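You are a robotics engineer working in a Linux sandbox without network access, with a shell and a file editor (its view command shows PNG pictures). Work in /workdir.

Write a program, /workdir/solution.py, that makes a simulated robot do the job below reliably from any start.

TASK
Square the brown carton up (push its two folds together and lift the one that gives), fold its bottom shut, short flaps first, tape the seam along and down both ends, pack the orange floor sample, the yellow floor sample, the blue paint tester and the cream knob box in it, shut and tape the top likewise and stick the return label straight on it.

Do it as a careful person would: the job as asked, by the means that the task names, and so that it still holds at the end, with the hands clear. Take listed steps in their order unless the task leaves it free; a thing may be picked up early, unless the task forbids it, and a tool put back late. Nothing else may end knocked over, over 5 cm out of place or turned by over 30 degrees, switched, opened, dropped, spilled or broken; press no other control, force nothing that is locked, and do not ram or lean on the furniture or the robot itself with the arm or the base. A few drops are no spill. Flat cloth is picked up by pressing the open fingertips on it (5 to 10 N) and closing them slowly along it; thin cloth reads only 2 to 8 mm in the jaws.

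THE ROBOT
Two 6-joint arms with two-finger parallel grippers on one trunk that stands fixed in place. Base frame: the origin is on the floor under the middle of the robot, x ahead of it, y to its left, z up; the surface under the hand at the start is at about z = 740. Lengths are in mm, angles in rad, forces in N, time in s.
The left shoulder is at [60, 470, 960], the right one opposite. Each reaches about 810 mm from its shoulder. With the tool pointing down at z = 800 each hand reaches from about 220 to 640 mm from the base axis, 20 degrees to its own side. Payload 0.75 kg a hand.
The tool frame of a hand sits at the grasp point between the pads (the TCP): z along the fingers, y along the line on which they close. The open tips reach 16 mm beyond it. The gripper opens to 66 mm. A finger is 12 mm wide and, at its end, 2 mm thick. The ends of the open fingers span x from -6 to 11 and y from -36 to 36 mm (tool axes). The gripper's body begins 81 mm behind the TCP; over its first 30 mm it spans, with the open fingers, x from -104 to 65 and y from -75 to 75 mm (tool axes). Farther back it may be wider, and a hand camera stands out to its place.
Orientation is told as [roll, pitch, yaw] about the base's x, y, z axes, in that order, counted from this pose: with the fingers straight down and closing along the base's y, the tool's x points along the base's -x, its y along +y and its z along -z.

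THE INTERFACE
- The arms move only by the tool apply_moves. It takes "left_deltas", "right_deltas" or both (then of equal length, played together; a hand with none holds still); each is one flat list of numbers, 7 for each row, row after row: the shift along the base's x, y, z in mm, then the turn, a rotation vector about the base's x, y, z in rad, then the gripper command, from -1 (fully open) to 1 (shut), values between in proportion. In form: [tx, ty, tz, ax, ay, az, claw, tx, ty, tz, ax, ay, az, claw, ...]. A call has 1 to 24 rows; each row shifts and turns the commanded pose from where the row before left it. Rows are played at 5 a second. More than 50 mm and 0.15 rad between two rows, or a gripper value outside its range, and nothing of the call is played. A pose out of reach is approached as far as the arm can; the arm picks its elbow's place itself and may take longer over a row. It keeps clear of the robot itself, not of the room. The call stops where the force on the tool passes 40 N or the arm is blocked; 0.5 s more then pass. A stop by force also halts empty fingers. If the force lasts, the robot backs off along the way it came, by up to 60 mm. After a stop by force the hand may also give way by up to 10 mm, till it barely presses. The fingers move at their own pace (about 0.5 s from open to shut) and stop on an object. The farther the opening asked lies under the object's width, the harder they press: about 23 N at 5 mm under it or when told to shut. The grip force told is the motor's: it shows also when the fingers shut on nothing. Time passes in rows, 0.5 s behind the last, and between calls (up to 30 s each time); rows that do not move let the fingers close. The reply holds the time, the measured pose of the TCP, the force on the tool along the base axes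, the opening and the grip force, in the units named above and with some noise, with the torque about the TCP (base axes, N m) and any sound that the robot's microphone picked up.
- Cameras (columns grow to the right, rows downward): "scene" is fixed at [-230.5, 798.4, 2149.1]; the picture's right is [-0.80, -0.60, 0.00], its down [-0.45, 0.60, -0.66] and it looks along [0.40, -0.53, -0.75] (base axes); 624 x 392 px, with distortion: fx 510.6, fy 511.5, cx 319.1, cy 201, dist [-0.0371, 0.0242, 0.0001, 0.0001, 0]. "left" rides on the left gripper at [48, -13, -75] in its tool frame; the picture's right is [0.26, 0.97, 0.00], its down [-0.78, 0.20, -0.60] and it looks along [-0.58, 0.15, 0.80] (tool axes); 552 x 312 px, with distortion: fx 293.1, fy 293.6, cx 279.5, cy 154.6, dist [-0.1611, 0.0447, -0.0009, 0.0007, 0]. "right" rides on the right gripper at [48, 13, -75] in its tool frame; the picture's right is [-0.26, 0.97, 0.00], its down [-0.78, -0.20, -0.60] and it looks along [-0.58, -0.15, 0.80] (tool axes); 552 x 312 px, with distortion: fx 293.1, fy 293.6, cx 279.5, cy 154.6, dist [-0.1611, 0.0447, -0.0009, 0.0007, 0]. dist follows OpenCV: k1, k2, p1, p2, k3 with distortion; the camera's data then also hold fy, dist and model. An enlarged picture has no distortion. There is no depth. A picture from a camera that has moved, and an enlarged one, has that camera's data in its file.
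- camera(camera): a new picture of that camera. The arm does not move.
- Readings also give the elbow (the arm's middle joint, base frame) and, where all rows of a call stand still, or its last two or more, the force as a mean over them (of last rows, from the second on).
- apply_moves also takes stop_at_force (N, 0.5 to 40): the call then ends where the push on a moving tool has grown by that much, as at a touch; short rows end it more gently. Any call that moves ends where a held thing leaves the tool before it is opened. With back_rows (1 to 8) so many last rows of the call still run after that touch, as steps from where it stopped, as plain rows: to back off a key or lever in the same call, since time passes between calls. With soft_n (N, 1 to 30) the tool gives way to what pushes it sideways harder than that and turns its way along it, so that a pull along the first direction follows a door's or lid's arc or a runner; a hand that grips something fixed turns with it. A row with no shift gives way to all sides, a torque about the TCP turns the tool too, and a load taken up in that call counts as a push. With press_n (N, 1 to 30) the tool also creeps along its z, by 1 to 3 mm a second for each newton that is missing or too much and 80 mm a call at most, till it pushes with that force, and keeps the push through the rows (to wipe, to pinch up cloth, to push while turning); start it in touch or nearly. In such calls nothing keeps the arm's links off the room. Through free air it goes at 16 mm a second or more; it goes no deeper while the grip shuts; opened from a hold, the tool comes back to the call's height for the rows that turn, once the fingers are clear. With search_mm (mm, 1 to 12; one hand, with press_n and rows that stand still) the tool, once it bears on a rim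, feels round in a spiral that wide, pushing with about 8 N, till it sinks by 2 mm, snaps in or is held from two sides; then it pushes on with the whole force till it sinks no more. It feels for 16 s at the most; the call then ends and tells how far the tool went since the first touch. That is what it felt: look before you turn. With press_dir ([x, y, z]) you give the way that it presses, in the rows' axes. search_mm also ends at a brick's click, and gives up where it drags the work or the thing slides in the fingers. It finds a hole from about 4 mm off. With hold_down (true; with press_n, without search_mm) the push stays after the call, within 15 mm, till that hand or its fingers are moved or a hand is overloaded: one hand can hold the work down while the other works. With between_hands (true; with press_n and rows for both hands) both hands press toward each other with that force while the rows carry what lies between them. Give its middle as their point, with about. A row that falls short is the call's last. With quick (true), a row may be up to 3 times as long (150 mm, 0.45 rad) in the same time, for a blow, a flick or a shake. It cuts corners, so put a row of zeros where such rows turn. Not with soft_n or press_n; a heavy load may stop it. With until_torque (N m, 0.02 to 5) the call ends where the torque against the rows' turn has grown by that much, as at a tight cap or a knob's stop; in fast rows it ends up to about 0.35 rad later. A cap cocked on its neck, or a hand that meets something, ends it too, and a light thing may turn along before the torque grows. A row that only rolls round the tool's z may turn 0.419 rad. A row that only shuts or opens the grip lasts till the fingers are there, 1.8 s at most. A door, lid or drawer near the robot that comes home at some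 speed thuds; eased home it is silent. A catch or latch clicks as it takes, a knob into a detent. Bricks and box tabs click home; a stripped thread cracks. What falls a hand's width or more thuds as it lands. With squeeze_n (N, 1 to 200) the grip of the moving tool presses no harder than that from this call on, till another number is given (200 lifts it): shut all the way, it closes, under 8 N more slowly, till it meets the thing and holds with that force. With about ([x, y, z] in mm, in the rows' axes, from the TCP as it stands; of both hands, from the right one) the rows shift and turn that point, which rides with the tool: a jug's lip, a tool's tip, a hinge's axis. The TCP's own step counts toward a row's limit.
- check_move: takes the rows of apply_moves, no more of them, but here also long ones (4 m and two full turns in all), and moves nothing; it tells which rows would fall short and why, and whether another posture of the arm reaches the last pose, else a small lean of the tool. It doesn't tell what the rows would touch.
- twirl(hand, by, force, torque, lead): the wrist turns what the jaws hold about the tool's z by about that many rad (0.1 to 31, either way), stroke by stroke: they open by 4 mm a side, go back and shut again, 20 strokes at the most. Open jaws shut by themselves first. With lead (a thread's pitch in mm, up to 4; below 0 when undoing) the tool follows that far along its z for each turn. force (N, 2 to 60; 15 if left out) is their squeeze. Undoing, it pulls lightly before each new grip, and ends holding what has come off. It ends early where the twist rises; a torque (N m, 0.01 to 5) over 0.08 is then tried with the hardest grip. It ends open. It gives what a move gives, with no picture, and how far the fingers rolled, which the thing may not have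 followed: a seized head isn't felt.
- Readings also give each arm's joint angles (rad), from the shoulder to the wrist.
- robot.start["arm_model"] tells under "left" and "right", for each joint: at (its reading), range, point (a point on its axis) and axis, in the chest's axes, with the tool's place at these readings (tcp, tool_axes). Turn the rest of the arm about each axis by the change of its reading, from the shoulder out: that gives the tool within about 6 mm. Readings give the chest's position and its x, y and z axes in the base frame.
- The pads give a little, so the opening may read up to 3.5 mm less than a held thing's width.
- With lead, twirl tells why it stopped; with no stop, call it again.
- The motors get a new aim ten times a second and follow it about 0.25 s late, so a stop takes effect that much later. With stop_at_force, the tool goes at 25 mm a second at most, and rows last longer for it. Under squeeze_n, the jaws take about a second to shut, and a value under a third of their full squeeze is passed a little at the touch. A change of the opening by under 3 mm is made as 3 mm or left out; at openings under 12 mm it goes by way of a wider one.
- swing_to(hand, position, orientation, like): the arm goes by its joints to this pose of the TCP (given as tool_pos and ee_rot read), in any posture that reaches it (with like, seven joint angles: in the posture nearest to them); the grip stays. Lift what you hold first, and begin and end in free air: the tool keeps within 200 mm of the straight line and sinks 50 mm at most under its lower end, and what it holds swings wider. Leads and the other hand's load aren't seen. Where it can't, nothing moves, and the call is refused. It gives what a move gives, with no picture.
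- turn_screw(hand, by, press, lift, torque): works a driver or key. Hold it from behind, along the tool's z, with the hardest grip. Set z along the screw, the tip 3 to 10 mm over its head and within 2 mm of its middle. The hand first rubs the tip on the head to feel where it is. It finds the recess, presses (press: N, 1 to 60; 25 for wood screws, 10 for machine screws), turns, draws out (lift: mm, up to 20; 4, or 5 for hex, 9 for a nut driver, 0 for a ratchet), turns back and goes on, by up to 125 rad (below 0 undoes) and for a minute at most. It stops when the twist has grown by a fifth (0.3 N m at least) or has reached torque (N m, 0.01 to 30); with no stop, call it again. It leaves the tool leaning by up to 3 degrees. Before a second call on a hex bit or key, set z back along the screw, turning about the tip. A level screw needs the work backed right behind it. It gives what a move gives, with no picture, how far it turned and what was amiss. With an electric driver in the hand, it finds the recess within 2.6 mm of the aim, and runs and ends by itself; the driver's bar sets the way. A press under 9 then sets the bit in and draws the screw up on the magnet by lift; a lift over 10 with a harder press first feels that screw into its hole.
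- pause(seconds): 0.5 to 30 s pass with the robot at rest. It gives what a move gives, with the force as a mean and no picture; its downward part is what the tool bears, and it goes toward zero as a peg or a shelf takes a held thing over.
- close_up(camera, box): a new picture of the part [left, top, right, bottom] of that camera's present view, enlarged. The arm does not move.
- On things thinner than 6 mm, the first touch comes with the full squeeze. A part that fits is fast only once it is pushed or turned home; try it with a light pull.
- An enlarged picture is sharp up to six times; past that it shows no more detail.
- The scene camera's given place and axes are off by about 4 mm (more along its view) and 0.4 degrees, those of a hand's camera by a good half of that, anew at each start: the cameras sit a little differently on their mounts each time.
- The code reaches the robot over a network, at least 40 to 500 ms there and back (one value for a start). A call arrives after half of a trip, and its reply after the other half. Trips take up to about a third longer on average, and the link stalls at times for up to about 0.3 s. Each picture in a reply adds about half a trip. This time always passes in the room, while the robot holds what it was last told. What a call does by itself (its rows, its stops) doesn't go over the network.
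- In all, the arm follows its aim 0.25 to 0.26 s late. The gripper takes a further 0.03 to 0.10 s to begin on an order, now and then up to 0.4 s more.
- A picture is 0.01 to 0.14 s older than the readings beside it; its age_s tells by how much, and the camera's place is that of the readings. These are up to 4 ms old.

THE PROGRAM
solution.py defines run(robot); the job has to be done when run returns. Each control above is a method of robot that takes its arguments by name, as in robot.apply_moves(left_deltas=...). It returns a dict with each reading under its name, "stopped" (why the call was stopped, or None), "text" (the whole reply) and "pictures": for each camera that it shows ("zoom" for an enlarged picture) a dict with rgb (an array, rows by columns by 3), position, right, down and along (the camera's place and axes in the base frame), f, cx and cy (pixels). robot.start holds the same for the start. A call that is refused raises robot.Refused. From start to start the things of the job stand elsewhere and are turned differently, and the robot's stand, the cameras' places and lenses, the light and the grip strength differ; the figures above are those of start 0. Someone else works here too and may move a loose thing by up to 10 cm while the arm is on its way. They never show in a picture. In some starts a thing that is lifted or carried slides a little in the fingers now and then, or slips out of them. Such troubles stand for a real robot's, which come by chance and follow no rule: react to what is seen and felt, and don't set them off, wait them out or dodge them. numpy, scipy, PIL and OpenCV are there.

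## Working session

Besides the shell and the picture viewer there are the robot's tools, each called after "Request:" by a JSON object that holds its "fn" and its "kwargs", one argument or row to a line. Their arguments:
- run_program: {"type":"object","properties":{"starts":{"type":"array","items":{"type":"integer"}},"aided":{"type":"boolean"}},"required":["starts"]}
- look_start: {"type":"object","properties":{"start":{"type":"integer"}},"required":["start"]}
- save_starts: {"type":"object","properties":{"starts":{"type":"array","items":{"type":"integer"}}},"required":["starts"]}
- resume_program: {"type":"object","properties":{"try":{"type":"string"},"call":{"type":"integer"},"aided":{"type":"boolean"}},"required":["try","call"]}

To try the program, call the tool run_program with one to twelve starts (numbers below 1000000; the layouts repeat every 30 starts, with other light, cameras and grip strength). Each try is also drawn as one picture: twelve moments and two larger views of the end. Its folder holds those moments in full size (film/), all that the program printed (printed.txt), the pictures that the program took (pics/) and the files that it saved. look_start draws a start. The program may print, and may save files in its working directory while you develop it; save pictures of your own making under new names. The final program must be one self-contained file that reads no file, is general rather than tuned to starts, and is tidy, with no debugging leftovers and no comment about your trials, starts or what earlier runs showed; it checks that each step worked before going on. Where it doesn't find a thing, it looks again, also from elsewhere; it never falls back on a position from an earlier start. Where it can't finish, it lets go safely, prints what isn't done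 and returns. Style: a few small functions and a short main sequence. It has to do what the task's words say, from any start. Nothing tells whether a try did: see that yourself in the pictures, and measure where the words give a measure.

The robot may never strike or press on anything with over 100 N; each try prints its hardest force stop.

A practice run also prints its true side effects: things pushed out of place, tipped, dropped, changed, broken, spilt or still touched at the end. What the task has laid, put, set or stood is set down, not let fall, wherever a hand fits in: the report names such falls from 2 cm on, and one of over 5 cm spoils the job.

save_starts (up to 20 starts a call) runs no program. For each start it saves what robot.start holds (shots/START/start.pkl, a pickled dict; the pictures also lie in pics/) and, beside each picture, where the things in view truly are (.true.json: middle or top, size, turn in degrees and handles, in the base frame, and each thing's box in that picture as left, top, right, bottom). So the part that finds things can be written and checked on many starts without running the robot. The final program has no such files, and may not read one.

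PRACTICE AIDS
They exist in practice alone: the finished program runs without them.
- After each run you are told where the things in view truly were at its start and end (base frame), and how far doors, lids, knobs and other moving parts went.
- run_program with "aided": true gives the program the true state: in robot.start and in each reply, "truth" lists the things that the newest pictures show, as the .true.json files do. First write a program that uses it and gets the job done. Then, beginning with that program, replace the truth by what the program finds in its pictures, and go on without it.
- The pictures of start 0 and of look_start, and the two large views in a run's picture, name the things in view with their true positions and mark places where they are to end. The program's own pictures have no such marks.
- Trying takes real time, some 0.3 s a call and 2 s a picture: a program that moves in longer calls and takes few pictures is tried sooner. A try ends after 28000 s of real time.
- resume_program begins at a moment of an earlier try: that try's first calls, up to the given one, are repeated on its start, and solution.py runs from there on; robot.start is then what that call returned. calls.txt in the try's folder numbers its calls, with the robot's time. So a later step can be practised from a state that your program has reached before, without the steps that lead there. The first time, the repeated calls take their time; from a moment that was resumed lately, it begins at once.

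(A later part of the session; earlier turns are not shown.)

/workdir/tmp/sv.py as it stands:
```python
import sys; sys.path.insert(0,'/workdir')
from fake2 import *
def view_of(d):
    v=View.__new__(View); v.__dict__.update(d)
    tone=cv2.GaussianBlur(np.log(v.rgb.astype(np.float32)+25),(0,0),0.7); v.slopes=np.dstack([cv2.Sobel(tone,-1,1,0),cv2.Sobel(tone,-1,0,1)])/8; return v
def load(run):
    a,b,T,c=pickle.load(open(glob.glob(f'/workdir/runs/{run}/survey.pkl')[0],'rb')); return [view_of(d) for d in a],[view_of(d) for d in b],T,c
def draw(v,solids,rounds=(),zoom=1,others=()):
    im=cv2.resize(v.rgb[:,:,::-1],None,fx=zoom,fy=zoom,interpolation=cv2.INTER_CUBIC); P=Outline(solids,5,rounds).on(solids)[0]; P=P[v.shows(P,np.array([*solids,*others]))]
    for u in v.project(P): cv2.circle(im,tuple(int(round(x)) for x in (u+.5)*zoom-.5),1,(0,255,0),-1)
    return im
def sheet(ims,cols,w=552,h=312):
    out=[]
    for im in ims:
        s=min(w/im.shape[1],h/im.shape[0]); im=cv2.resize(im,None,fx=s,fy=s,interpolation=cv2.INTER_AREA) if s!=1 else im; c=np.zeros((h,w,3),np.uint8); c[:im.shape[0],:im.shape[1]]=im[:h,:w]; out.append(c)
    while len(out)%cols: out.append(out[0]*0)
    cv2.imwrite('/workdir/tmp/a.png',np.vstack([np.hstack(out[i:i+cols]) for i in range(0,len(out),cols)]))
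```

```bash
cd /workdir; cat src/6_carton.py; cat harness.py
```

```text
# ---------------------------------------------------------------- squaring and turning the carton

WALL, NEAR, RIGHT_FLAP, FAR, LEFT_FLAP = range(3, 8)


def blend(start, end, share):
    return stepped(start, share * step_between(start, end))


def check_pinch(cell, what, arms=None):
    if any(arm.width() < 1.2 for arm in arms or cell.arms):
        raise Trouble(f"the fingers lost the {what}")


def pressing(arm, point):
    """Fingertips on a point, leaning away from the shoulder as far as the reach asks for."""
    x, y, _ = point - shoulder(arm.hand)
    azimuth, far = np.degrees(np.arctan2(y, x)), np.interp(np.hypot(x, y), (580, 700), (0, 1))
    return tip_at(point, lean(azimuth, 8 + 38 * far, azimuth * max(1 - 2 * far, 0)))


def drag(cell, tracks, force):
    """Presses each arm's shut fingers on the first point of its track and draws them along it."""
    paths = {arm: [pressing(arm, point) for point in track] for arm, track in tracks.items()}
    for arm, path in paths.items():
        arm.opening = 0
        cell.travel(arm, shift(z=40) @ path[0])
    cell.settle({arm: shift(z=8) @ path[0] for arm, path in paths.items()}, step=15)
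    cell.move({arm: path[:1] for arm, path in paths.items()}, push={arm: [0, 0, -force] for arm in paths}, step=5, free=False)
    ways = {arm: track[-1] - track[0] for arm, track in tracks.items()}
    cell.move({arm: path[1:] for arm, path in paths.items()}, step=10, free=False, wait=2,
              push={arm: 0.4 * force * way / (np.linalg.norm(way) + 5) - [0, 0, force] for arm, way in ways.items()})
    cell.move({arm: [arm.goal] for arm in paths}, push={arm: [0, 0, -0.4 * force] for arm in paths}, free=False)
    cell.move({arm: [shift(z=50) @ arm.goal] for arm in paths}, push={arm: [0, 0, 0] for arm in paths}, step=15)


def slide(cell, place):
    """Drags the carton, flat or shut, to a place under both hands."""
    carton = cell.carton
    way = [blend(carton.pose(), on_table(*place), share) for share in np.linspace(0, 1, 6)]
    x, y, z = (-50, 90, 109) if carton.pitch else (-60, 130, 10)
    drag(cell, {arm: [apply(pose, [x, y * arm.side, z]) for pose in way] for arm in cell.arms}, 8)
    carton.values[:3] = place


def front_frame(carton):
    """On the table under the middle of the wall on which the carton lies."""
    return carton.pose() @ shift(y=80 * sincos(carton.values[WALL])[1])


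def hook_pose(front, x, z, opening=OPEN):
    return front @ tip_at([x, -80, z], lean(-8, 36, 90), -opening / 2)


def pin_pose(front, x=-116, y=-80, z=5, azimuth=-8, tilt=47):
    return front @ tip_at([x, y, z], lean(azimuth, tilt, 90))


def pinch_pose(front, wall, flap=38):
    """On the raised flap of the upper long wall, when the walls stand at an angle."""
    (rise, run), (sin, cos) = sincos(flap), sincos(wall)
    return front @ tip_at([-50.5 - 45 * run, -75 - 160 * cos, 4.5 + 160 * sin + 45 * rise],
                          lean(0, 90 - flap) @ turn("x", -25) @ turn("z", 90))


def raise_flap(cell, height):
    """One hand holds the flat carton down; a finger of the other slips under its upper flap and bends that up."""
    left, right = cell.arms
    front = front_frame(cell.carton)
    hold = front @ tip_at([32, -85, 10], lean(88, 38))

    def arc(angles):
        return [hook_pose(front, -50.5 - 66 * cos, 12 + 66 * sin, left.opening) for sin, cos in map(sincos, angles)]

    right.opening, left.opening = 24, OPEN
    cell.travel(right, shift(z=50) @ hold)
    cell.travel(left, hook_pose(front, -146, 70))
    cell.settle({right: shift(z=10) @ hold, left: hook_pose(front, -146, 20)}, step=15)
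    cell.go(right, hold, push=[0, 0, -14], step=4, free=False)
    cell.settle({left: hook_pose(front, -143, height + 2)}, step=6)
    cell.go(left, hook_pose(front, -143, height), hook_pose(front, -118, height), step=4, free=False)
    cell.go(left, hook_pose(front, -118, 20), step=2, free=False)
    cell.go(left, *arc(range(10, 41, 5)), step=8, free=False)
    cell.grip({left: 26})
    cell.go(left, *arc(range(60, 101, 5)), step=8, free=False, wait=5)
    cell.go(left, *arc((85, 70, 60)), step=12, free=False)
    cell.grip({left: OPEN})
    cell.go(left, *arc((35, 25)), hook_pose(front, -140, 45), hook_pose(front, -146, 70), step=15)
    cell.go(right, shift(z=70) @ hold, push=[0, 0, 0], step=15)


def lift_wall(cell):
    """Lifts the upper wall by its raised flap, past square, so that it springs back to square."""
    left, right = cell.arms
    front, wall = front_frame(cell.carton), cell.carton.values[WALL]
    left.opening, right.opening = 0, 40
    cell.travel(left, pin_pose(front, -135, z=45))
    cell.settle({left: pin_pose(front, z=14)}, step=12)
    cell.go(left, pin_pose(front), push=[0, 0, -10], step=4, free=False)
    cell.travel(right, pinch_pose(front, wall) @ shift(z=-50))
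    cell.settle({right: pinch_pose(front, wall)}, step=12)
    cell.grip({right: 0})
    check_pinch(cell, "raised flap", [right])
    angles = np.linspace(wall, 107, 12)
    cell.go(right, *[pinch_pose(front, angle) for angle in angles], step=10, free=False,
            push=[[0, 0, force] for force in np.interp(angles, (90, 107), (0, -5))])
    cell.go(left, pin_pose(front, -128, z=17), push=[0, 0, 0], step=8)
    way = (-50, 30, -25, 47), (-10, 36, -30, 40), (40, 48, -22, 36), (100, 48, -8, 30), (170, 60, -8, 30), (250, 160, -8, 35)
    cell.go(left, *[pin_pose(front, -131, *station) for station in way])
    cell.go(right, pinch_pose(front, 118), pinch_pose(front, 130), shift(z=-6) @ pinch_pose(front, 141), step=6, free=False,
            push=[[0, 0, force] for force in (-4, -2, 0)])
    cell.take(cell.robot.pause(seconds=8))
    cell.go(right, pinch_pose(front, 125), pinch_pose(front, 105), step=8, free=False)
    cell.grip({right: 50})
    cell.go(right, right.goal @ shift(z=-80), step=15)
    cell.carton.values[:2], cell.carton.values[WALL] = front[:2, 3], 90


def stand_up(cell, place):
    """Takes the lying carton by its short flaps and stands it up, open end upward."""
    carton = cell.carton
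    start, end = carton.pose() @ shift(z=83), on_table(*place)
    carton.pitch = 90
    end, carton.pitch = end @ shift(z=carton.height()), 0

    def pinch(arm, share, back=0):
        middle = shift(z=48 * abs(np.sin(np.pi * share))**0.6) @ blend(start, end, share) @ turn("y", 90 * share)
        return (middle @ shift(-47, 111.5 * arm.side) @ turn("z", -arm.side * (3 + share * (9 + 3 * arm.side)))
                @ shift(-54 - back, 0, 22 + 0.2 * back * (1 - share)) @ lean(0, 76))

    for arm in cell.arms:
        arm.opening = 44
        cell.travel(arm, shift(z=20) @ pinch(arm, 0, 60))
    cell.move({arm: [pinch(arm, 0, 50)] for arm in cell.arms})
    cell.settle({arm: pinch(arm, 0) for arm in cell.arms}, step=15)
    cell.grip({arm: 0 for arm in cell.arms})
    check_pinch(cell, "short flaps")
    cell.move({arm: [pinch(arm, share) for share in np.linspace(0, 1, 13)] for arm in cell.arms}, step=12, free=False)
    cell.move({arm: [shift(z=-6) @ pinch(arm, 1)] for arm in cell.arms}, step=2, free=False)
    cell.grip({arm: 44 for arm in cell.arms})
    carton.values[:3], carton.pitch = place, 90
    cell.move({arm: [pinch(arm, 1, 55) @ turn("y", -20)] for arm in cell.arms}, step=20)


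def lay_down(cell, place):
    """Squeezes the standing carton by its short walls and rolls it away over its far edge, open end toward the robot."""
    carton = cell.carton
    start, end = carton.pose(), on_table(*place)

    def middle(share):
        edge = blend(start @ shift(83), end @ shift(-131), min(share / 0.55, 1))
        return edge @ shift(z=np.interp(share, (0, 0.1, 0.55, 0.75), (0, 13, 13, 0))) @ turn("y", 90 * share) @ shift(-83, 0, 131)

    def squeeze(arm, share, off=0, back=0):
        return (middle(share) @ shift(-60, arm.side * (113 + off), -12) @ turn("y", np.interp(share, (0, 0.35), (-50, -25)) - 90 * share)
                @ shift(z=back) @ tip_at([0, 0, 0], lean(-90 * arm.side, 42, -90 * arm.side), 33 * arm.side))

    shares = np.linspace(0, 1, 10)
    for arm in cell.arms:
        arm.opening, arm.contact = OPEN, TIP + [0, 33 * arm.side, 0]
        cell.travel(arm, squeeze(arm, 0, 20, 60))
    cell.settle({arm: squeeze(arm, 0, 14) for arm in cell.arms}, step=20)
    cell.move({arm: [squeeze(arm, 0)] for arm in cell.arms}, step=4, free=False)
    cell.move({arm: [squeeze(arm, share) for share in (0, 0, *shares)] for arm in cell.arms}, step=10, free=False,
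              push={arm: [-7 * arm.side * middle(share)[:3, 1] for share in (0, 0, *shares)] for arm in cell.arms})
    cell.move({arm: [shift(z=-5) @ squeeze(arm, 1)] for arm in cell.arms}, step=3, free=False)
    carton.values, carton.pitch, carton.sealed = np.r_[place, 180 - carton.values[WALL], 0, 0, 0, 0], 0, True
    cell.move({arm: [squeeze(arm, 1, 5), squeeze(arm, 1, 20), shift(z=90) @ squeeze(arm, 1, 20)] for arm in cell.arms},
              push={arm: [0, 0, 0] for arm in cell.arms}, step=15)
    for arm in cell.arms:
        arm.contact = TIP


# ---------------------------------------------------------------- folding an end shut

def rim_frame(carton, place=None):
    """Between the hinges of the standing carton's upper short flaps."""
    return carton.pose(place) @ shift(z=carton.height() + 47)


def resting_on(point, normal, attitude):
    """Tool pose that rests the nearest corner of a fingertip on a surface."""
    reach = (grid((-6, 6), (-1, 1), [0]) @ attitude[:3, :3].T @ normal).min()
    return tip_at(point - reach * normal, attitude)


def fold_short_flaps(cell):
    """Both hands bend the short flaps well past shut, so that they spring back to shut."""
    rim, angles = rim_frame(cell.carton), range(0, 161, 10)

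    def outward(arm, angle):
        sin, cos = sincos(angle)
        return np.array([0, arm.side * cos, sin])

    def finger(arm, angle, radius=None, off=0):
        (sin, cos), radius = sincos(angle), radius or np.interp(angle, (60, 150), (48, 36))
        point = [0, arm.side * (110 - radius * sin), radius * cos] + (3 + off) * outward(arm, angle)
        attitude = lean(-90 * arm.side, np.interp(angle, (0, 90, 130), (42, 28, 21)), -90 * arm.side)
        return rim @ resting_on(point, outward(arm, angle), attitude) @ shift(y=34 * arm.side)

    for arm in cell.arms:
        arm.opening, arm.contact = OPEN, TIP - [0, 34 * arm.side, 0]
        cell.travel(arm, finger(arm, 0, 105, 45))
    cell.move({arm: [finger(arm, 0, 48, 30), finger(arm, 0, 48, 12)] for arm in cell.arms})
    cell.move({arm: [finger(arm, angle) for angle in angles] for arm in cell.arms}, step=6, free=False, wait=10,
              push={arm: [-np.interp(angle, (0, 50, 100, 160), (2, 3.5, 4.5, 7)) * rim[:3, :3] @ outward(arm, angle)
                          for angle in angles] for arm in cell.arms})
    cell.move({arm: [finger(arm, angle) for angle in (140, 120, 100, 80, 55)] for arm in cell.arms},
              push={arm: [0, 0, 0] for arm in cell.arms}, step=10)
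    cell.carton.values[[RIGHT_FLAP, LEFT_FLAP]] = 90
    cell.move({arm: [finger(arm, 55, 45, 80)] for arm in cell.arms})
    for arm in cell.arms:
        arm.contact = TIP


def long_flap(rim, side, angle):
    """The hinge frame of the near (side 1) or the far (side -1) flap, with z along the flap."""
    return rim @ shift(-80 * side, 0, 3.5) @ turn("y", side * angle)


def corner_pose(rim, arm, angle, back=0):
    """The left hand on the near flap's left corner, or the right hand on the far flap's right one."""
    return (long_flap(rim, arm.side, angle) @ shift(-1.5 * arm.side, 84 * arm.side, 60)
            @ lean(-90 * arm.side, 50 - 5 * arm.side, 90 - 90 * arm.side) @ shift(z=-back))


def holding_pose(rim, angle, off=0):
    """A finger of the left hand on the near flap; at 90 degrees the other one lies on the far flap."""
    point = apply(long_flap(rim, 1, angle), [-3 - off, 58, np.interp(angle, (40, 90), (52, 47))])
    attitude = pose_of([0, 0, 0], rim[:3, :3]) @ lean(-90, 45)
    return tip_at(point, attitude, -33) @ shift(-np.interp(angle, (20, 90), (0, 6)))


def fold_long_flaps(cell, place):
    """Carries the carton to a place by its long flaps and folds them; the left hand stays, holding both shut."""
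    (left, right), carton = cell.arms, cell.carton
    start, rim = rim_frame(carton), rim_frame(carton, place)
    angles = {left: (carton.values[NEAR], 66), right: (carton.values[FAR], 40)}
    paths = {arm: [corner_pose(shift(z=6 * abs(np.sin(np.pi * share))**0.5) @ blend(start, rim, share), arm,
                               np.interp(share, (0, 1), angles[arm])) for share in np.linspace(0, 1, 10)] for arm in cell.arms}
    for arm, path in paths.items():
        arm.opening = 50
        cell.travel(arm, path[0] @ shift(z=-70))
    cell.settle({arm: path[0] for arm, path in paths.items()}, step=15)
    cell.grip({left: 0, right: 0})
    check_pinch(cell, "long flaps")
    cell.move(paths, step=8, free=False, wait=10)
    carton.values[:3] = place
    cell.move({left: [corner_pose(rim, left, angle) for angle in (52, 42, 34)],
               right: [corner_pose(rim, right, angle) for angle in (46, 58, 70)]}, step=8, free=False)
    check_pinch(cell, "long flaps")
    cell.grip({left: 24})
    cell.settle({right: shift(z=-3) @ corner_pose(rim, right, 70)}, step=8)
    cell.go(left, corner_pose(rim, left, 34, 60), shift(z=50) @ corner_pose(rim, left, 34, 70))
    left.opening, left.contact = OPEN, TIP - [0, 33, 0]
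    cell.travel(left, shift(z=70) @ holding_pose(rim, 10, 6), [carton])
    cell.go(left, holding_pose(rim, 10, 6))
    part = 20, 30, 40, 50, 58
    cell.go(left, *[holding_pose(rim, angle) for angle in part], step=6, free=False,
            push=[rim[:3, :3] @ [np.interp(angle, (20, 50), (0, 1.5)), 0, np.interp(angle, (20, 60), (0, -2))] for angle in part])
    if np.linalg.norm((left.pose() - left.goal)[:3, 3]) > 15:
        raise Trouble("the near flap does not give")
    left.contact, right.opening = TIP, 28
    cell.go(right, corner_pose(rim, right, 65), wait=3, free=False)
    cell.go(right, shift(*rim[:3, :3] @ [0, -65, 15]) @ right.goal, step=12)
    carton.values[[NEAR, FAR]] = 90
    press_shut(cell, 70, 80)


def press_shut(cell, *angles):
    """The left hand takes the long flaps through their last degrees, and stays there holding both."""
    arm, rim = cell.left, rim_frame(cell.carton)
    cell.go(arm, *[holding_pose(rim, angle) for angle in (*angles, 90)], step=5, free=False,
            push=[[0, 0, -force] for force in np.interp((*angles, 90), (70, 80, 90), (6, 9, 16))])
    if abs(arm.pose() - arm.goal)[2, 3] > 12:
        raise Trouble("the long flaps did not shut")
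# ================================================================ practice harness (not part of the final program)
import pickle, os, glob, sys, time, traceback
np.set_printoptions(precision=0, suppress=True, linewidth=200)
NAMES = {'label': 'return label', 'tape gun': 'red tape gun', 'orange sample': 'orange floor sample', 'yellow sample': 'yellow floor sample',
         'knob box': 'cream knob box', 'paint tester': 'blue paint tester'}
LOG = open('log.txt', 'w', buffering=1)
SPY = CELL = None
def log(*a): print('%d/%.0f' % (SPY.calls, SPY.t), *a, file=LOG)


class Spy:
    def __init__(s, robot):
        s.robot, s.start, s.T, s.calls, s.t = robot, robot.start, {}, 0, robot.start.get('time_s', 0)
        s.Refused = robot.Refused; s.note(robot.start)

    def note(s, r):
        s.now = {t['name']: t for t in r.get('truth', [])}; s.T.update(s.now); s.t = r.get('time_s', s.t); return r

    def __getattr__(s, name):
        def call(**k):
            s.calls += 1; r = s.note(getattr(s.robot, name)(**k))
            if r.get('stopped'): log('!!', r['stopped'][:150], where())
            for line in r.get('text', '').split('\n'):
                if 'heard' in line and 'rip' not in line or 'out of reach' in line: log('  ~', line[:150], where())
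            return r
        return call


def where():
    return [f'{f.name}:{f.lineno}' for f in traceback.extract_stack() if f.filename == __file__ and f.lineno < FIRST_LINE and f.name not in ('move', 'go', 'until', 'run')][-2:]
FIRST_LINE = open(__file__).read().split('# =========')[0].count('\n')


def state():
    c = SPY.T.get('brown carton', {})
    return '%s %s/%s ' % (np.array(c.get('centre', [])), c.get('yaw'), c.get('tilt')) + ' '.join(
        '%s:%.0f' % (''.join(w[0] for w in n[13:].split()), t['now']) for n, t in sorted(SPY.T.items()) if 'now' in t and abs(t['now']) > 0.9 and 'back wall' not in n and 'right wall' not in n)


def true_values(th):
    t = SPY.T.get(NAMES[th.name])
    if not t: return np.zeros(3)
    P = on_table(*t['centre'][:2], t['yaw'] + 90 * (th.name == 'label')) @ (shift(38, 10) if 'gun' in th.name else np.eye(4))
    return np.r_[P[:2, 3], yaw_of(P)]


def miss(th):
    e = th.values[:3] - true_values(th); e[2] = (e[2] + 90) % 180 - 90 if th.turning else 0
    return e


def true_droop():
    g = SPY.T.get('red tape gun')
    if not g: return ''
    d = np.array(g['centre']) - g['handles'][0]; d = CELL.right.pose()[:3, :3].T @ d; return 'true %.0f' % np.degrees(np.arctan2(d[2], d[0]))


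def hands():
    return ' '.join('%s err%s w%.0f' % (a.hand[0], (a.pose() - a.goal)[:3, 3], a.width()) for a in CELL.arms)


def traced(name, tell):
    f = globals()[name]
    def g(*a, **k):
        try: r = f(*a, **k)
        except Trouble as e: log(name, 'TROUBLE', e); raise
        log(name, *tell(r, *a)); return r
    g.__name__ = name; globals()[name] = g


def shot(tag, *cams):
    """extra pictures, kept with their calibrated poses"""
    c = CELL.carton; box = corners(np.array([c.pose() @ upright(0, 0, 330, 440, 0, 300)]))
    views = [CELL.scene_view(box) if cam == 'scene' else CELL.hand_view(getattr(CELL, cam)) for cam in cams]
    for cam, v in zip(cams, views): cv2.imwrite('%03d_%s_%s.jpg' % (SPY.calls, tag, cam), v.rgb[:, :, ::-1])
    return views


def keep(name, views, **more):
    pickle.dump(([{k: v for k, v in view.__dict__.items() if k not in ('slopes', 'arm')} for view in views], dict(SPY.T), more), open(name + '.pkl', 'wb'))


_locate = locate
def locate(views, thing, *a, **k):
    before = thing.values.copy(); fit = _locate(views, thing, *a, **k); locate.fit, locate.values = fit, thing.values
    if isinstance(thing, (Carton, HeldGun)) and SPY and SPY.t > 150:
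        keep('%03d_%s' % (SPY.calls, type(thing).__name__), views, a=a[:3], before=before, values=thing.values, base=thing.base, fit=fit,
             pitch=getattr(thing, 'pitch', 0), sealed=getattr(thing, 'sealed', 0), others=CELL.solids([thing]))
    return fit


traced('watch_carton', lambda r, cell, *a: ('fit %.2f' % locate.fit, cell.carton.values, '|', state()))
traced('is_there', lambda r, cell, th, *a: (th.name, 'fit %.2f' % locate.fit, th.values, 'miss', miss(th)))
traced('pick_up', lambda r, cell, arm, th, *a: (th.name, hands()))
traced('set_down', lambda r, cell, arm, v: (v,))
traced('search', lambda r, cell, th, *a: (th.name, th.values, 'miss', miss(th)))
traced('survey', lambda r, cell: (cell.errors[:2].round(1).tolist(), cell.carton.values[:3], *[miss(th) for th in cell.things[1:]]))
traced('measure_gun', lambda r, cell: ('droop %.0f' % r, 'grip %.1f' % cell.reply['right_grip_force'], cell.right.width(), true_droop()))
traced('tape_shows', lambda r, cell, *a: (''.join('.#'[int(x)] for x in r),))
traced('label_shows', lambda r, cell: (r, 'fit %.2f' % locate.fit, locate.values, SPY.T['return label'] if SPY.T else ''))
traced('release', lambda r, cell, arm, *a: ((arm.pose() - arm.goal)[:3, 3],))
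traced('let_go', lambda r, cell: ())
_refine = refine
def refine(*a, **k):
    refine.last = _refine(*a, **k); return refine.last
traced('check_grasp', lambda r, cell, arm: ('fit %.2f' % refine.last[1], refine.last[0]))


def contents():
    c = SPY.T.get('brown carton')
    if not c: return ''
    P = inverse(on_table(*c['centre'][:2], c['yaw'] + 90) @ shift(-81.5))
    return ' '.join('%s%s/%.0f/%s' % (n[0], apply(P, SPY.T[NAMES[n]]['centre']), (SPY.T[NAMES[n]]['yaw'] - c['yaw'] + 90) % 180 - 90, SPY.T[NAMES[n]].get('tilt')) for n in LANES)
traced('draw_near', lambda r, cell, arm, th: (th.name, th.values))
for _name in 'raise_flap lift_wall stand_up fold_short_flaps fold_long_flaps end_tape lay_down stow stick_label put_gun_back slide'.split():
    traced(_name, lambda r, cell, *a, n=_name: (shot(n, 'scene') and '', r if r is not None else '', hands(), '|', state()))


ROLLS = 1
_go = Cell.go
def go(cell, arm, *poses, **k):
    r = _go(cell, arm, *poses, **k)
    if ROLLS and arm.load is cell.gun and k.get('push') is not None:
        heard = [l[7:] for l in cell.reply['text'].split('\n') if l.startswith('heard')]; rim = inverse(rim_frame(cell.carton)); true = ''
        for cam in ('right', 'scene') if ROLLS > 1 else ():
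            SPY.camera(camera=cam); g = SPY.now.get('red tape gun')
            if g:
                c = np.array(g['centre']); d = c - g['handles'][0]; d /= np.linalg.norm(d); z = (arm.pose() @ inverse(arm.grasp))[:3, 2]; z = z - d * (z @ d)
                true = apply(rim @ pose_of(c, np.column_stack([d, np.cross(z, d), z])) @ turn('z', -10.3), [141, -49.5, 0]); break
        if ROLLS > 1 and len(true):
            c = apply(rim, SPY.T['brown carton']['centre']); true = true - [c[0] - 81.5 * np.sign(c[0]), c[1], 0]
        log('  roll', apply(rim @ arm.goal @ inverse(arm.grasp), ROLLER)[1:], 'read', apply(rim @ arm.pose() @ inverse(arm.grasp), ROLLER), true, np.array(cell.reply['right_force']) @ rim[:3, :3].T, 'w%.1f' % arm.width(), *heard)
    return r
Cell.go = go


TRACE = open('trace.txt', 'w', buffering=1)
_move = Cell.move
def move(cell, paths, **k):
    try: return _move(cell, paths, **k)
    finally: print(SPY.calls, where(), *['%s err%s w%.1f F%s q%s' % (a.hand[0], (a.pose() - a.goal)[:3, 3], a.width(), np.array(cell.reply[a.hand + '_force']), a.joints()) for a in paths], '|', state(), file=TRACE)
Cell.move = move


def checkpoint(number):
    CELL.take(SPY.pause(seconds=0.5))
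    plain = lambda o, *no: {k: v for k, v in o.__dict__.items() if k not in no}
    pickle.dump(dict(cell=plain(CELL, 'robot', 'reply', 'arms', 'left', 'right', 'carton', 'things', 'scene', 'label', 'gun', 'goods'), scene=plain(CELL.scene),
                     arms=[plain(a, 'reading', 'outline', 'load') for a in CELL.arms], calls=SPY.calls, number=number, T=SPY.T, loads=[a.load and a.load.name for a in CELL.arms],
                     things=[(plain(t, 'boxes'), t in CELL.things) for t in (CELL.carton, CELL.label, CELL.gun, *CELL.goods)]), open('ckpt_%s.pkl' % number, 'wb'))
    log('== checkpoint', number, 'after', STEPS[number - 1][0] if isinstance(number, int) else '', contents() if number in (8, 9) and SPY.T else '')


def restore(path):
    d = pickle.load(open(path, 'rb')); cell = Cell.__new__(Cell); cell.__dict__.update(d['cell']); cell.robot, cell.reply = SPY, SPY.start
    cell.scene = View.__new__(View); cell.scene.__dict__.update(d['scene']); cell.arms = cell.left, cell.right = [Arm.__new__(Arm) for _ in HANDS]
    for a, v in zip(cell.arms, d['arms']):
        a.__dict__.update(v); a.reading, a.load = SPY.start, None; a.outline = Outline(a.solids(a.joints(), OPEN), 20)
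    things = cell.carton, cell.label, cell.gun, *cell.goods = [Carton(), *make_things()]
    for t, (v, _) in zip(things, d['things']): t.values, t.base = v['values'], v['base']
    cell.carton.pitch, cell.carton.sealed = d['things'][0][0]['pitch'], d['things'][0][0]['sealed']
    cell.droop = getattr(cell, 'droop', 0); cell.gun_width = getattr(cell, 'gun_width', 22); cell.things = [t for t, (_, on) in zip(things, d['things']) if on]; SPY.calls, SPY.T = d['calls'], d['T']
    for a, name in zip(cell.arms, d.get('loads', ())): a.load = next((t for t in things if t.name == name), None)
    return cell, d['number']


def snap_before(name):
    f = globals()[name]
    def g(*a, **k):
        checkpoint(name + str(SPY.calls)); return f(*a, **k)
    g.__name__ = name; globals()[name] = g


def begin(robot):
    """resumes from the checkpoint whose time matches"""
    global SPY, CELL
    import resource, signal
    try: resource.setrlimit(resource.RLIMIT_CPU, (700, 710)); signal.alarm(4000)
    except Exception as e: print('no watchdog', e)
    SPY = Spy(robot)
    CELL, first = restore(RESUME) if SPY.t > 1 else (Cell(SPY), 0)
    return CELL, first


RESUME, LAST = None, 99
def run(robot):
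    cell, first = begin(robot)
    for number in range(first, min(len(STEPS), LAST)):
        try:
            STEPS[number][1](cell); checkpoint(number + 1)
        except Exception as e:
            log('STOP in', STEPS[number][0], repr(e), '' if isinstance(e, Trouble) else traceback.format_exc()[-700:]); print('STOP in', STEPS[number][0], e)
            try: shot('stop', 'scene'); let_go(cell)
            except Exception: log(traceback.format_exc())
            return
    print('done')
```

```bash
cd /workdir; cat tmp/l.sh; tmp/l.sh 097_start18 "checkpoint 5" | head -60; cat tmp/rv.py; ls runs/097_start18 | head -50
```

```text
#!/bin/bash
# l.sh run [from-regex [grep -v pattern]] : compact log
f=/workdir/runs/$1/log.txt; echo "== $1"; sed -n "/${2:-.}/,\$p" $f | grep -vE "${3:-search|is_there|pick_up|^ |Traceback|set_down|release}" | sed -E 's/  */ /g; s/\[ /[/g; s/\.([] ])/\1/g; s/ [bf]tf:-?[12]\b//g; s/; the commanded pose is now.*one//; s/\(the readings are from after the stop\)//; s/out of reach, approached as far as the arm can: row [0-9]+/OOR/' | cut -c1-${W:-160}
== 097_start18
268/631 == checkpoint 5 after fold the short bottom flaps 
290/678 fold_long_flaps l err[-6 2 -0] w65 r err[3 -2 -3] w28 | [333 -133 871] -46.0/90 bbf:91 btf:4 fbf:90 lbf:96 lw:90 rbf:94
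294/687 watch_carton fit 0.82 [387 -75 44 92 90 93 90 95] | [333 -132 871] -46.0/90 bbf:91 btf:4 fbf:91 lbf:96 lw:90 rbf:95
311/718 measure_gun droop 20 grip 32.8 21.6 true 20
317/733 measure_gun droop 19 grip 33.3 21.6 true 21
325/743 measure_gun droop 28 grip 32.5 21.6 true 29
333/755 measure_gun droop 39 grip 32.3 21.6 true 40
337/764 roll [-125 -23] read [-2 -129 -25] [6 -14 -5] w21.6 rip
338/766 roll [-125 -6] read [-3 -126 -12] [2 -8 -9] w21.9
339/767 roll [-125 4] read [-2 -126 -1] [1 -8 -8] w21.9 rip
340/771 roll [-124 28] read [2 -122 32] [8 -6 -3] w21.9 rip
341/775 roll [-102 28] read [2 -95 31] [8 -2 -1] w21.9
342/778 roll [-102 18] read [-5 -102 18] [6 -4 6] w21.6
343/784 roll [15 18] read [-7 14 17] [-3 -0 1] w21.6 rip, rip, rip
346/793 roll [85 18] read [-5 87 17] [-4 -3 0] w21.6 rip, rip
349/799 roll [106 18] read [-13 120 8] [-5 -3 -5] w21.6 rip
350/802 roll [124 18] read [-10 130 6] [-6 -6 -7] w21.6
351/806 roll [141 3] read [1 137 12] [-7 -9 -5] w21.6
352/808 roll [141 -0] read [2 137 7] [-5 -7 -4] w21.6
353/809 roll [133 -2] read [3 125 -1] [9 14 -4] w21.6
354/810 roll [129 -2] read [2 124 -1] [9 16 -4] w21.9 rip
355/812 roll [126 -21] read [0 122 -21] [7 14 -5] w21.9 rip
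356/814 roll [123 -27] read [0 121 -27] [6 13 -7] w21.9 rip
357/814 end_tape l err[2 3 4] w0 r err[-2 2 -4] w22 | [332 -134 871] -46.0/90 bbf:91 fbf:91 lbf:96 lw:90 rbf:95
359/822 ~ heard: snap ['draw_off:1599', 'play:655']
359/822 roll [185 50] read [0 178 43] [5 4 -4] w21.9 snap
371/859 put_gun_back l err[-4 -1 8] w0 r err[1 -2 -3] w48 | [332 -134 871] -46.0/90 bbf:91 fbf:90 lbf:96 lw:90 rbf:95
377/878 watch_carton fit 0.86 [387 -78 44 92 90 93 90 95] | [332 -134 871] -46.0/90 bbf:91 fbf:90 lbf:96 lw:90 rbf:95
382/892 tape_shows ################
383/894 == checkpoint 6 after shut and tape the bottom 
393/925 lay_down l err[1 -4 1] w66 r err[3 -1 -6] w66 | [466 -38 905] -88.0/180 bbf:90 fbf:90 lbf:94 lw:90 rbf:94
397/933 watch_carton fit 0.93 [463 -40 2 88 0 0 0 0] | [466 -38 905] -88.0/180 bbf:90 fbf:90 lbf:94 lw:90 rbf:94
412/972 stand_up l err[1 0 0] w44 r err[-0 2 -9] w44 | [470 43 792] -90.0/90 bbf:90 fbf:90 lbf:93 ltf:-1 lw:90 rbf:93
416/980 watch_carton fit 0.96 [386 41 -0 90 2 -0 1 0] | [470 43 792] -90.0/90 bbf:90 fbf:90 lbf:93 ltf:-1 lw:90 rbf:93
417/984 == checkpoint 7 after turn it over 
434/1015 check_grasp fit 0.92 [1 1 -5 0 3 -1]
443/1034 stow l err[3 0 1] w58 r err[-3 -2 2] w66 | [470 43 792] -90.0/90 bbf:90 fbf:90 lbf:90 ltf:-1 lw:90 rbf:90
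447/1043 watch_carton fit 0.93 [386 41 -0 90 2 -0 1 0] | [470 43 792] -90.0/90 bbf:90 fbf:90 lbf:90 ltf:-1 lw:90 rbf:90
464/1079 check_grasp fit 0.92 [-0 -1 -0 0 2 1]
473/1099 stow l err[1 -1 4] w56 r err[-2 -2 5] w66 | [470 47 792] -90.0/90 bbf:90 fbf:90 lbf:90 ltf:-1 lw:90 rbf:90
477/1109 watch_carton fit 0.86 [385 44 0 90 2 -0 1 0] | [470 47 792] -90.0/90 bbf:90 fbf:90 lbf:90 ltf:-1 lw:90 rbf:90
492/1140 check_grasp fit 0.91 [-2 -1 -2 1 2 1]
501/1159 stow l err[1 2 3] w53 r err[-2 -1 4] w66 | [470 47 792] -90.0/90 bbf:90 fbf:90 lbf:90 ltf:-1 lw:90 rbf:90
505/1169 watch_carton fit 0.86 [385 44 0 90 2 -0 1 0] | [470 47 792] -90.0/90 bbf:90 fbf:90 lbf:90 ltf:-1 lw:90 rbf:90
522/1200 check_grasp fit 0.83 [-1 0 -0 1 1 -0]
531/1217 stow l err[-0 -1 -5] w62 r err[-1 -1 4] w66 | [470 47 792] -90.0/90 bbf:90 fbf:90 lbf:90 ltf:-1 lw:90 rbf:90
535/1226 watch_carton fit 0.86 [385 44 0 90 2 -0 1 0] | [470 47 792] -90.0/90 bbf:90 fbf:90 lbf:90 ltf:-1 lw:90 rbf:90
536/1229 == checkpoint 8 after pack it o[54 5 17]/0/0 y[4 1 17]/0/0 k[-54 3 26]/-3/0 p[16 0 48]/23/0
544/1252 fold_short_flaps l err[2 1 -2] w66 r err[1 1 2] w66 | [468 46 792] -89.0/90 bbf:90 fbf:90 lbf:90 ltf:95 lw:90 rbf:90 rtf:93
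548/1260 watch_carton fit 0.84 [383 43 0 90 2 96 1 97] | [468 46 792] -89.0/90 bbf:90 fbf:90 lbf:90 ltf:95 lw:90 rbf:90 rtf:93
549/1263 == checkpoint 9 after fold the short top flaps o[55 6 17]/0/0 y[5 3 17]/0/0 k[-54 5 26]/-4/0 p[16 2 48]/22/0
570/1313 fold_long_flaps l err[-5 2 -2] w65 r err[-4 3 -1] w28 | [454 -25 792] -50.0/90 bbf:90 btf:90 fbf:90 ftf:90 lbf:90 ltf:95 lw:90 rbf:90 rtf:93
574/1321 watch_carton fit 0.83 [388 -79 40 90 90 96 90 97] | [454 -25 792] -50.0/90 bbf:90 btf:90 fbf:90 ftf:90 lbf:90 ltf:95 lw:90 rbf:90 rtf:93
592/1354 measure_gun droop 20 grip 32.7 21.6 true 21
597/1366 measure_gun droop 20 grip 32.9 21.6 true 20
605/1377 measure_gun droop 27 grip 31.8 21.6 true 27
613/1388 measure_gun droop 38 grip 32.1 21.6 true 39
617/1398 roll [-125 -23] read [5 -149 -16] [-1 -16 13] w24.3
618/1399 roll [-125 -4] read [-1 -146 -16] [4 -17 1] w24.6
"""views of a run, from its pics/ and a checkpoint"""
from sv import *
import prog,os
def run_cell(run,ck=1):
    d=pickle.load(open(f'/workdir/runs/{run}/ckpt_{ck}.pkl','rb')); k=int(run.split('start')[1])%30; cell=Cell(Fake(k)); cell.errors=d['cell']['errors']; cell.scene.__dict__.update(d['scene'])
    things=cell.carton,cell.label,cell.gun,*cell.goods=[Carton(),*make_things()]
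    for t,(v,_) in zip(things,d['things']): t.values,t.base=v['values'],v['base']
    for a,v in zip(cell.arms,d['arms']): a.mount,a.offset=v['mount'],v['offset']
    cell.things=things; cell.unexplored=[]; cell.run=run; return cell
def pic(cell,name,width=66):
    f=glob.glob(f'/workdir/runs/{cell.run}/pics/{name}*.png')[0]; j=json.load(open(f[:-3]+'json')); j['rgb']=cv2.imread(f)[:,:,::-1]; v=View(j)
    arm=v.arm=cell.left if 'left' in f else cell.right if 'right' in f else None
    v.joints=arm and posture(arm.hand,v.told@inverse(arm.mount)); v.pose=cell.camera_pose(v,cell.errors)
    if arm: v.blockers=inverse(arm.mount)@hand_solids(arm.hand,width)[:12]
    return v
173_Carton.pkl
183_slide_scene.jpg
187_Carton.pkl
204_raise_flap_scene.jpg
208_Carton.pkl
229_lift_wall_scene.jpg
235_Carton.pkl
250_stand_up_scene.jpg
254_Carton.pkl
263_fold_short_flaps_scene.jpg
267_Carton.pkl
290_fold_long_flaps_scene.jpg
294_Carton.pkl
357_end_tape_scene.jpg
371_put_gun_back_scene.jpg
377_Carton.pkl
393_lay_down_scene.jpg
397_Carton.pkl
412_stand_up_scene.jpg
416_Carton.pkl
443_stow_scene.jpg
447_Carton.pkl
473_stow_scene.jpg
477_Carton.pkl
501_stow_scene.jpg
505_Carton.pkl
531_stow_scene.jpg
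535_Carton.pkl
544_fold_short_flaps_scene.jpg
548_Carton.pkl
570_fold_long_flaps_scene.jpg
574_Carton.pkl
643_put_gun_back_scene.jpg
653_Carton.pkl
668_Carton.pkl
688_fold_long_flaps_scene.jpg
692_Carton.pkl
753_end_tape_scene.jpg
767_put_gun_back_scene.jpg
773_Carton.pkl
795_slide_scene.jpg
799_Carton.pkl
841_stick_label_scene.jpg
calls.txt
ckpt_1.pkl
ckpt_10.pkl
ckpt_11.pkl
ckpt_12.pkl
ckpt_2.pkl
ckpt_3.pkl
```

```bash
cd /workdir; tmp/l.sh 097_start18 "^613/" | head -64 | cut -c1-130; ls runs/097_start18/pics | sed -n '1,400p' | awk -F_ '$1>=585 && $1<=660' | grep png | tr '\n' ' '
```

```text
== 097_start18
586_zoom.png 588_left.png 590_right.png 600_zoom.png 602_left.png 604_right.png 627_zoom.png 628_left.png 631_right.png 633_right.png 636_right.png 647_zoom.png 648_left.png 649_right.png 652_zoom.png 653_left.png 654_right.png sed: -e expression #1, char 7: unknown command: '/'
```

```bash
cd /workdir; tmp/l.sh 097_start18 "^613" | head -64 | cut -c1-130; ls runs/097_start18/pics | grep png | tail -60 | tr '\n' ' '
```

```text
== 097_start18
613/1388 measure_gun droop 38 grip 32.1 21.6 true 39
617/1398 roll [-125 -23] read [5 -149 -16] [-1 -16 13] w24.3
618/1399 roll [-125 -4] read [-1 -146 -16] [4 -17 1] w24.6
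619/1401 roll [-160 -10] read [-9 -151 -24] [1 -4 -3] w23.5
623/1404 measure_gun droop 34 grip 33.1 21.6 true 36
627/1414 !! stopped in row 7 (right hand): the arm was blocked ['roll:1526', 'play:655']
629/1421 roll [-185 50] read [3 -184 44] [4 -2 -5] w21.6
633/1431 ~ heard: snap ['draw_off:1603', 'play:655']
643/1458 put_gun_back l err[0 0 3] w66 r err[-4 0 -4] w48 | [453 -24 792] -50.0/90 bbf:90 btf:54 fbf:90 ftf:54 lbf:90 ltf:94 lw:90
649/1474 let_go
653/1483 watch_carton fit 0.80 [387 -79 40 90 90 96 90 97] | [453 -24 792] -50.0/90 bbf:90 btf:54 fbf:90 ftf:54 lbf:90 ltf:94 lw:9
664/1515 tape_shows ................
668/1526 watch_carton fit 0.95 [387 -80 40 90 55 96 54 97] | [453 -24 792] -50.0/90 bbf:90 btf:54 fbf:90 ftf:54 lbf:90 ltf:94 lw:9
688/1574 fold_long_flaps l err[-3 0 -3] w65 r err[7 -8 -3] w28 | [454 -23 792] -50.0/90 bbf:90 btf:90 fbf:90 ftf:90 lbf:90 ltf:94 
692/1582 watch_carton fit 0.83 [388 -77 40 90 90 96 90 97] | [454 -23 792] -50.0/90 bbf:90 btf:90 fbf:90 ftf:90 lbf:90 ltf:94 lw:9
709/1614 measure_gun droop 21 grip 32.8 21.6 true 20
714/1625 measure_gun droop 20 grip 33.2 21.6 true 20
722/1636 measure_gun droop 30 grip 32.6 21.6 true 31
730/1646 measure_gun droop 33 grip 32.3 21.6 true 34
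733/1655 roll [-125 -23] read [-4 -127 -31] [3 -10 -8] w21.6 rip
734/1656 roll [-125 -6] read [-4 -126 -19] [1 -6 -10] w21.9
735/1658 roll [-125 11] read [-3 -125 -1] [1 -8 -9] w21.9 rip
736/1662 roll [-124 28] read [-0 -120 26] [6 -4 -6] w21.9 rip
737/1666 roll [-102 30] read [-2 -93 26] [6 -3 -5] w21.9
738/1668 roll [-102 19] read [-4 -100 17] [6 -3 5] w21.6
739/1674 roll [15 19] read [-2 13 16] [-2 -2 5] w21.6 rip, rip, rip
742/1684 roll [85 19] read [-3 82 16] [-3 -3 4] w21.6 rip, rip
745/1690 roll [106 19] read [-3 101 16] [-4 -5 4] w21.6 rip
746/1693 roll [124 19] read [-11 126 0] [-5 -5 -5] w21.6
747/1698 roll [141 3] read [1 138 1] [-6 -10 -2] w21.6
748/1699 roll [141 -2] read [3 138 -3] [-0 -0 -3] w21.6
749/1700 roll [133 -2] read [2 126 -12] [7 13 -8] w21.6
750/1702 roll [129 -2] read [1 125 -12] [8 16 -7] w21.6 rip
751/1704 roll [126 -25] read [2 124 -26] [0 6 -1] w21.6 rip
752/1705 roll [123 -31] read [1 123 -37] [3 10 -3] w21.9 rip
753/1705 end_tape l err[2 3 1] w0 r err[-0 1 -8] w22 | [455 -23 792] -51.0/90 bbf:90 btf:90 fbf:90 ftf:91 lbf:90 ltf:95 lw:90 rbf:
755/1713 ~ heard: snap ['draw_off:1599', 'play:655']
755/1713 roll [185 50] read [-1 179 38] [6 6 -5] w21.9 snap
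767/1749 put_gun_back l err[-3 2 5] w0 r err[-2 -3 -1] w48 | [455 -24 792] -51.0/90 bbf:90 btf:90 fbf:90 ftf:91 lbf:90 ltf:95 lw:9
773/1769 watch_carton fit 0.90 [389 -78 39 90 90 96 90 97] | [455 -24 792] -51.0/90 bbf:90 btf:90 fbf:90 ftf:91 lbf:90 ltf:95 lw:9
784/1801 tape_shows ################
785/1803 == checkpoint 10 after shut and tape the top 
795/1826 slide l err[1 -2 0] w0 r err[0 0 -8] w0 | [479 34 792] -73.0/90 bbf:90 btf:90 fbf:90 ftf:90 lbf:90 ltf:95 lw:90 rbf:90 rt
799/1835 watch_carton fit 0.87 [398 8 17 90 90 96 90 97] | [479 34 792] -73.0/90 bbf:90 btf:90 fbf:90 ftf:90 lbf:90 ltf:95 lw:90 r
841/1931 stick_label l err[1 0 3] w48 r err[3 0 4] w14 | [480 34 792] -73.0/90 bbf:90 btf:90 fbf:90 ftf:90 lbf:90 ltf:95 lw:90 rbf
845/1943 label_shows True fit 0.96 [-37 -1 88] {'name': 'return label', 'centre': [366.0, -4.0, 845.0], 'size': [76.0, 114.0, 0.0]
846/1946 == checkpoint 11 after label it 
851/1961 == checkpoint 12 after clear the hands 
631_right.png 633_right.png 636_right.png 647_zoom.png 648_left.png 649_right.png 652_zoom.png 653_left.png 654_right.png 661_zoom.png 662_left.png 663_right.png 669_zoom.png 670_left.png 671_right.png 679_zoom.png 680_left.png 681_right.png 702_zoom.png 710_left.png 712_right.png 714_left.png 717_right.png 719_left.png 723_right.png 725_left.png 728_right.png 748_zoom.png 749_left.png 752_right.png 754_right.png 757_right.png 768_zoom.png 769_left.png 770_right.png 773_zoom.png 774_left.png 775_right.png 781_zoom.png 782_left.png 783_right.png 789_zoom.png 790_left.png 791_right.png 815_zoom.png 829_zoom.png 831_left.png 835_right.png 837_left.png 840_right.png 843_left.png 847_right.png 858_zoom.png 860_left.png 862_right.png 865_right.png 869_right.png 905_zoom.png 907_left.png 909_right.png 
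```

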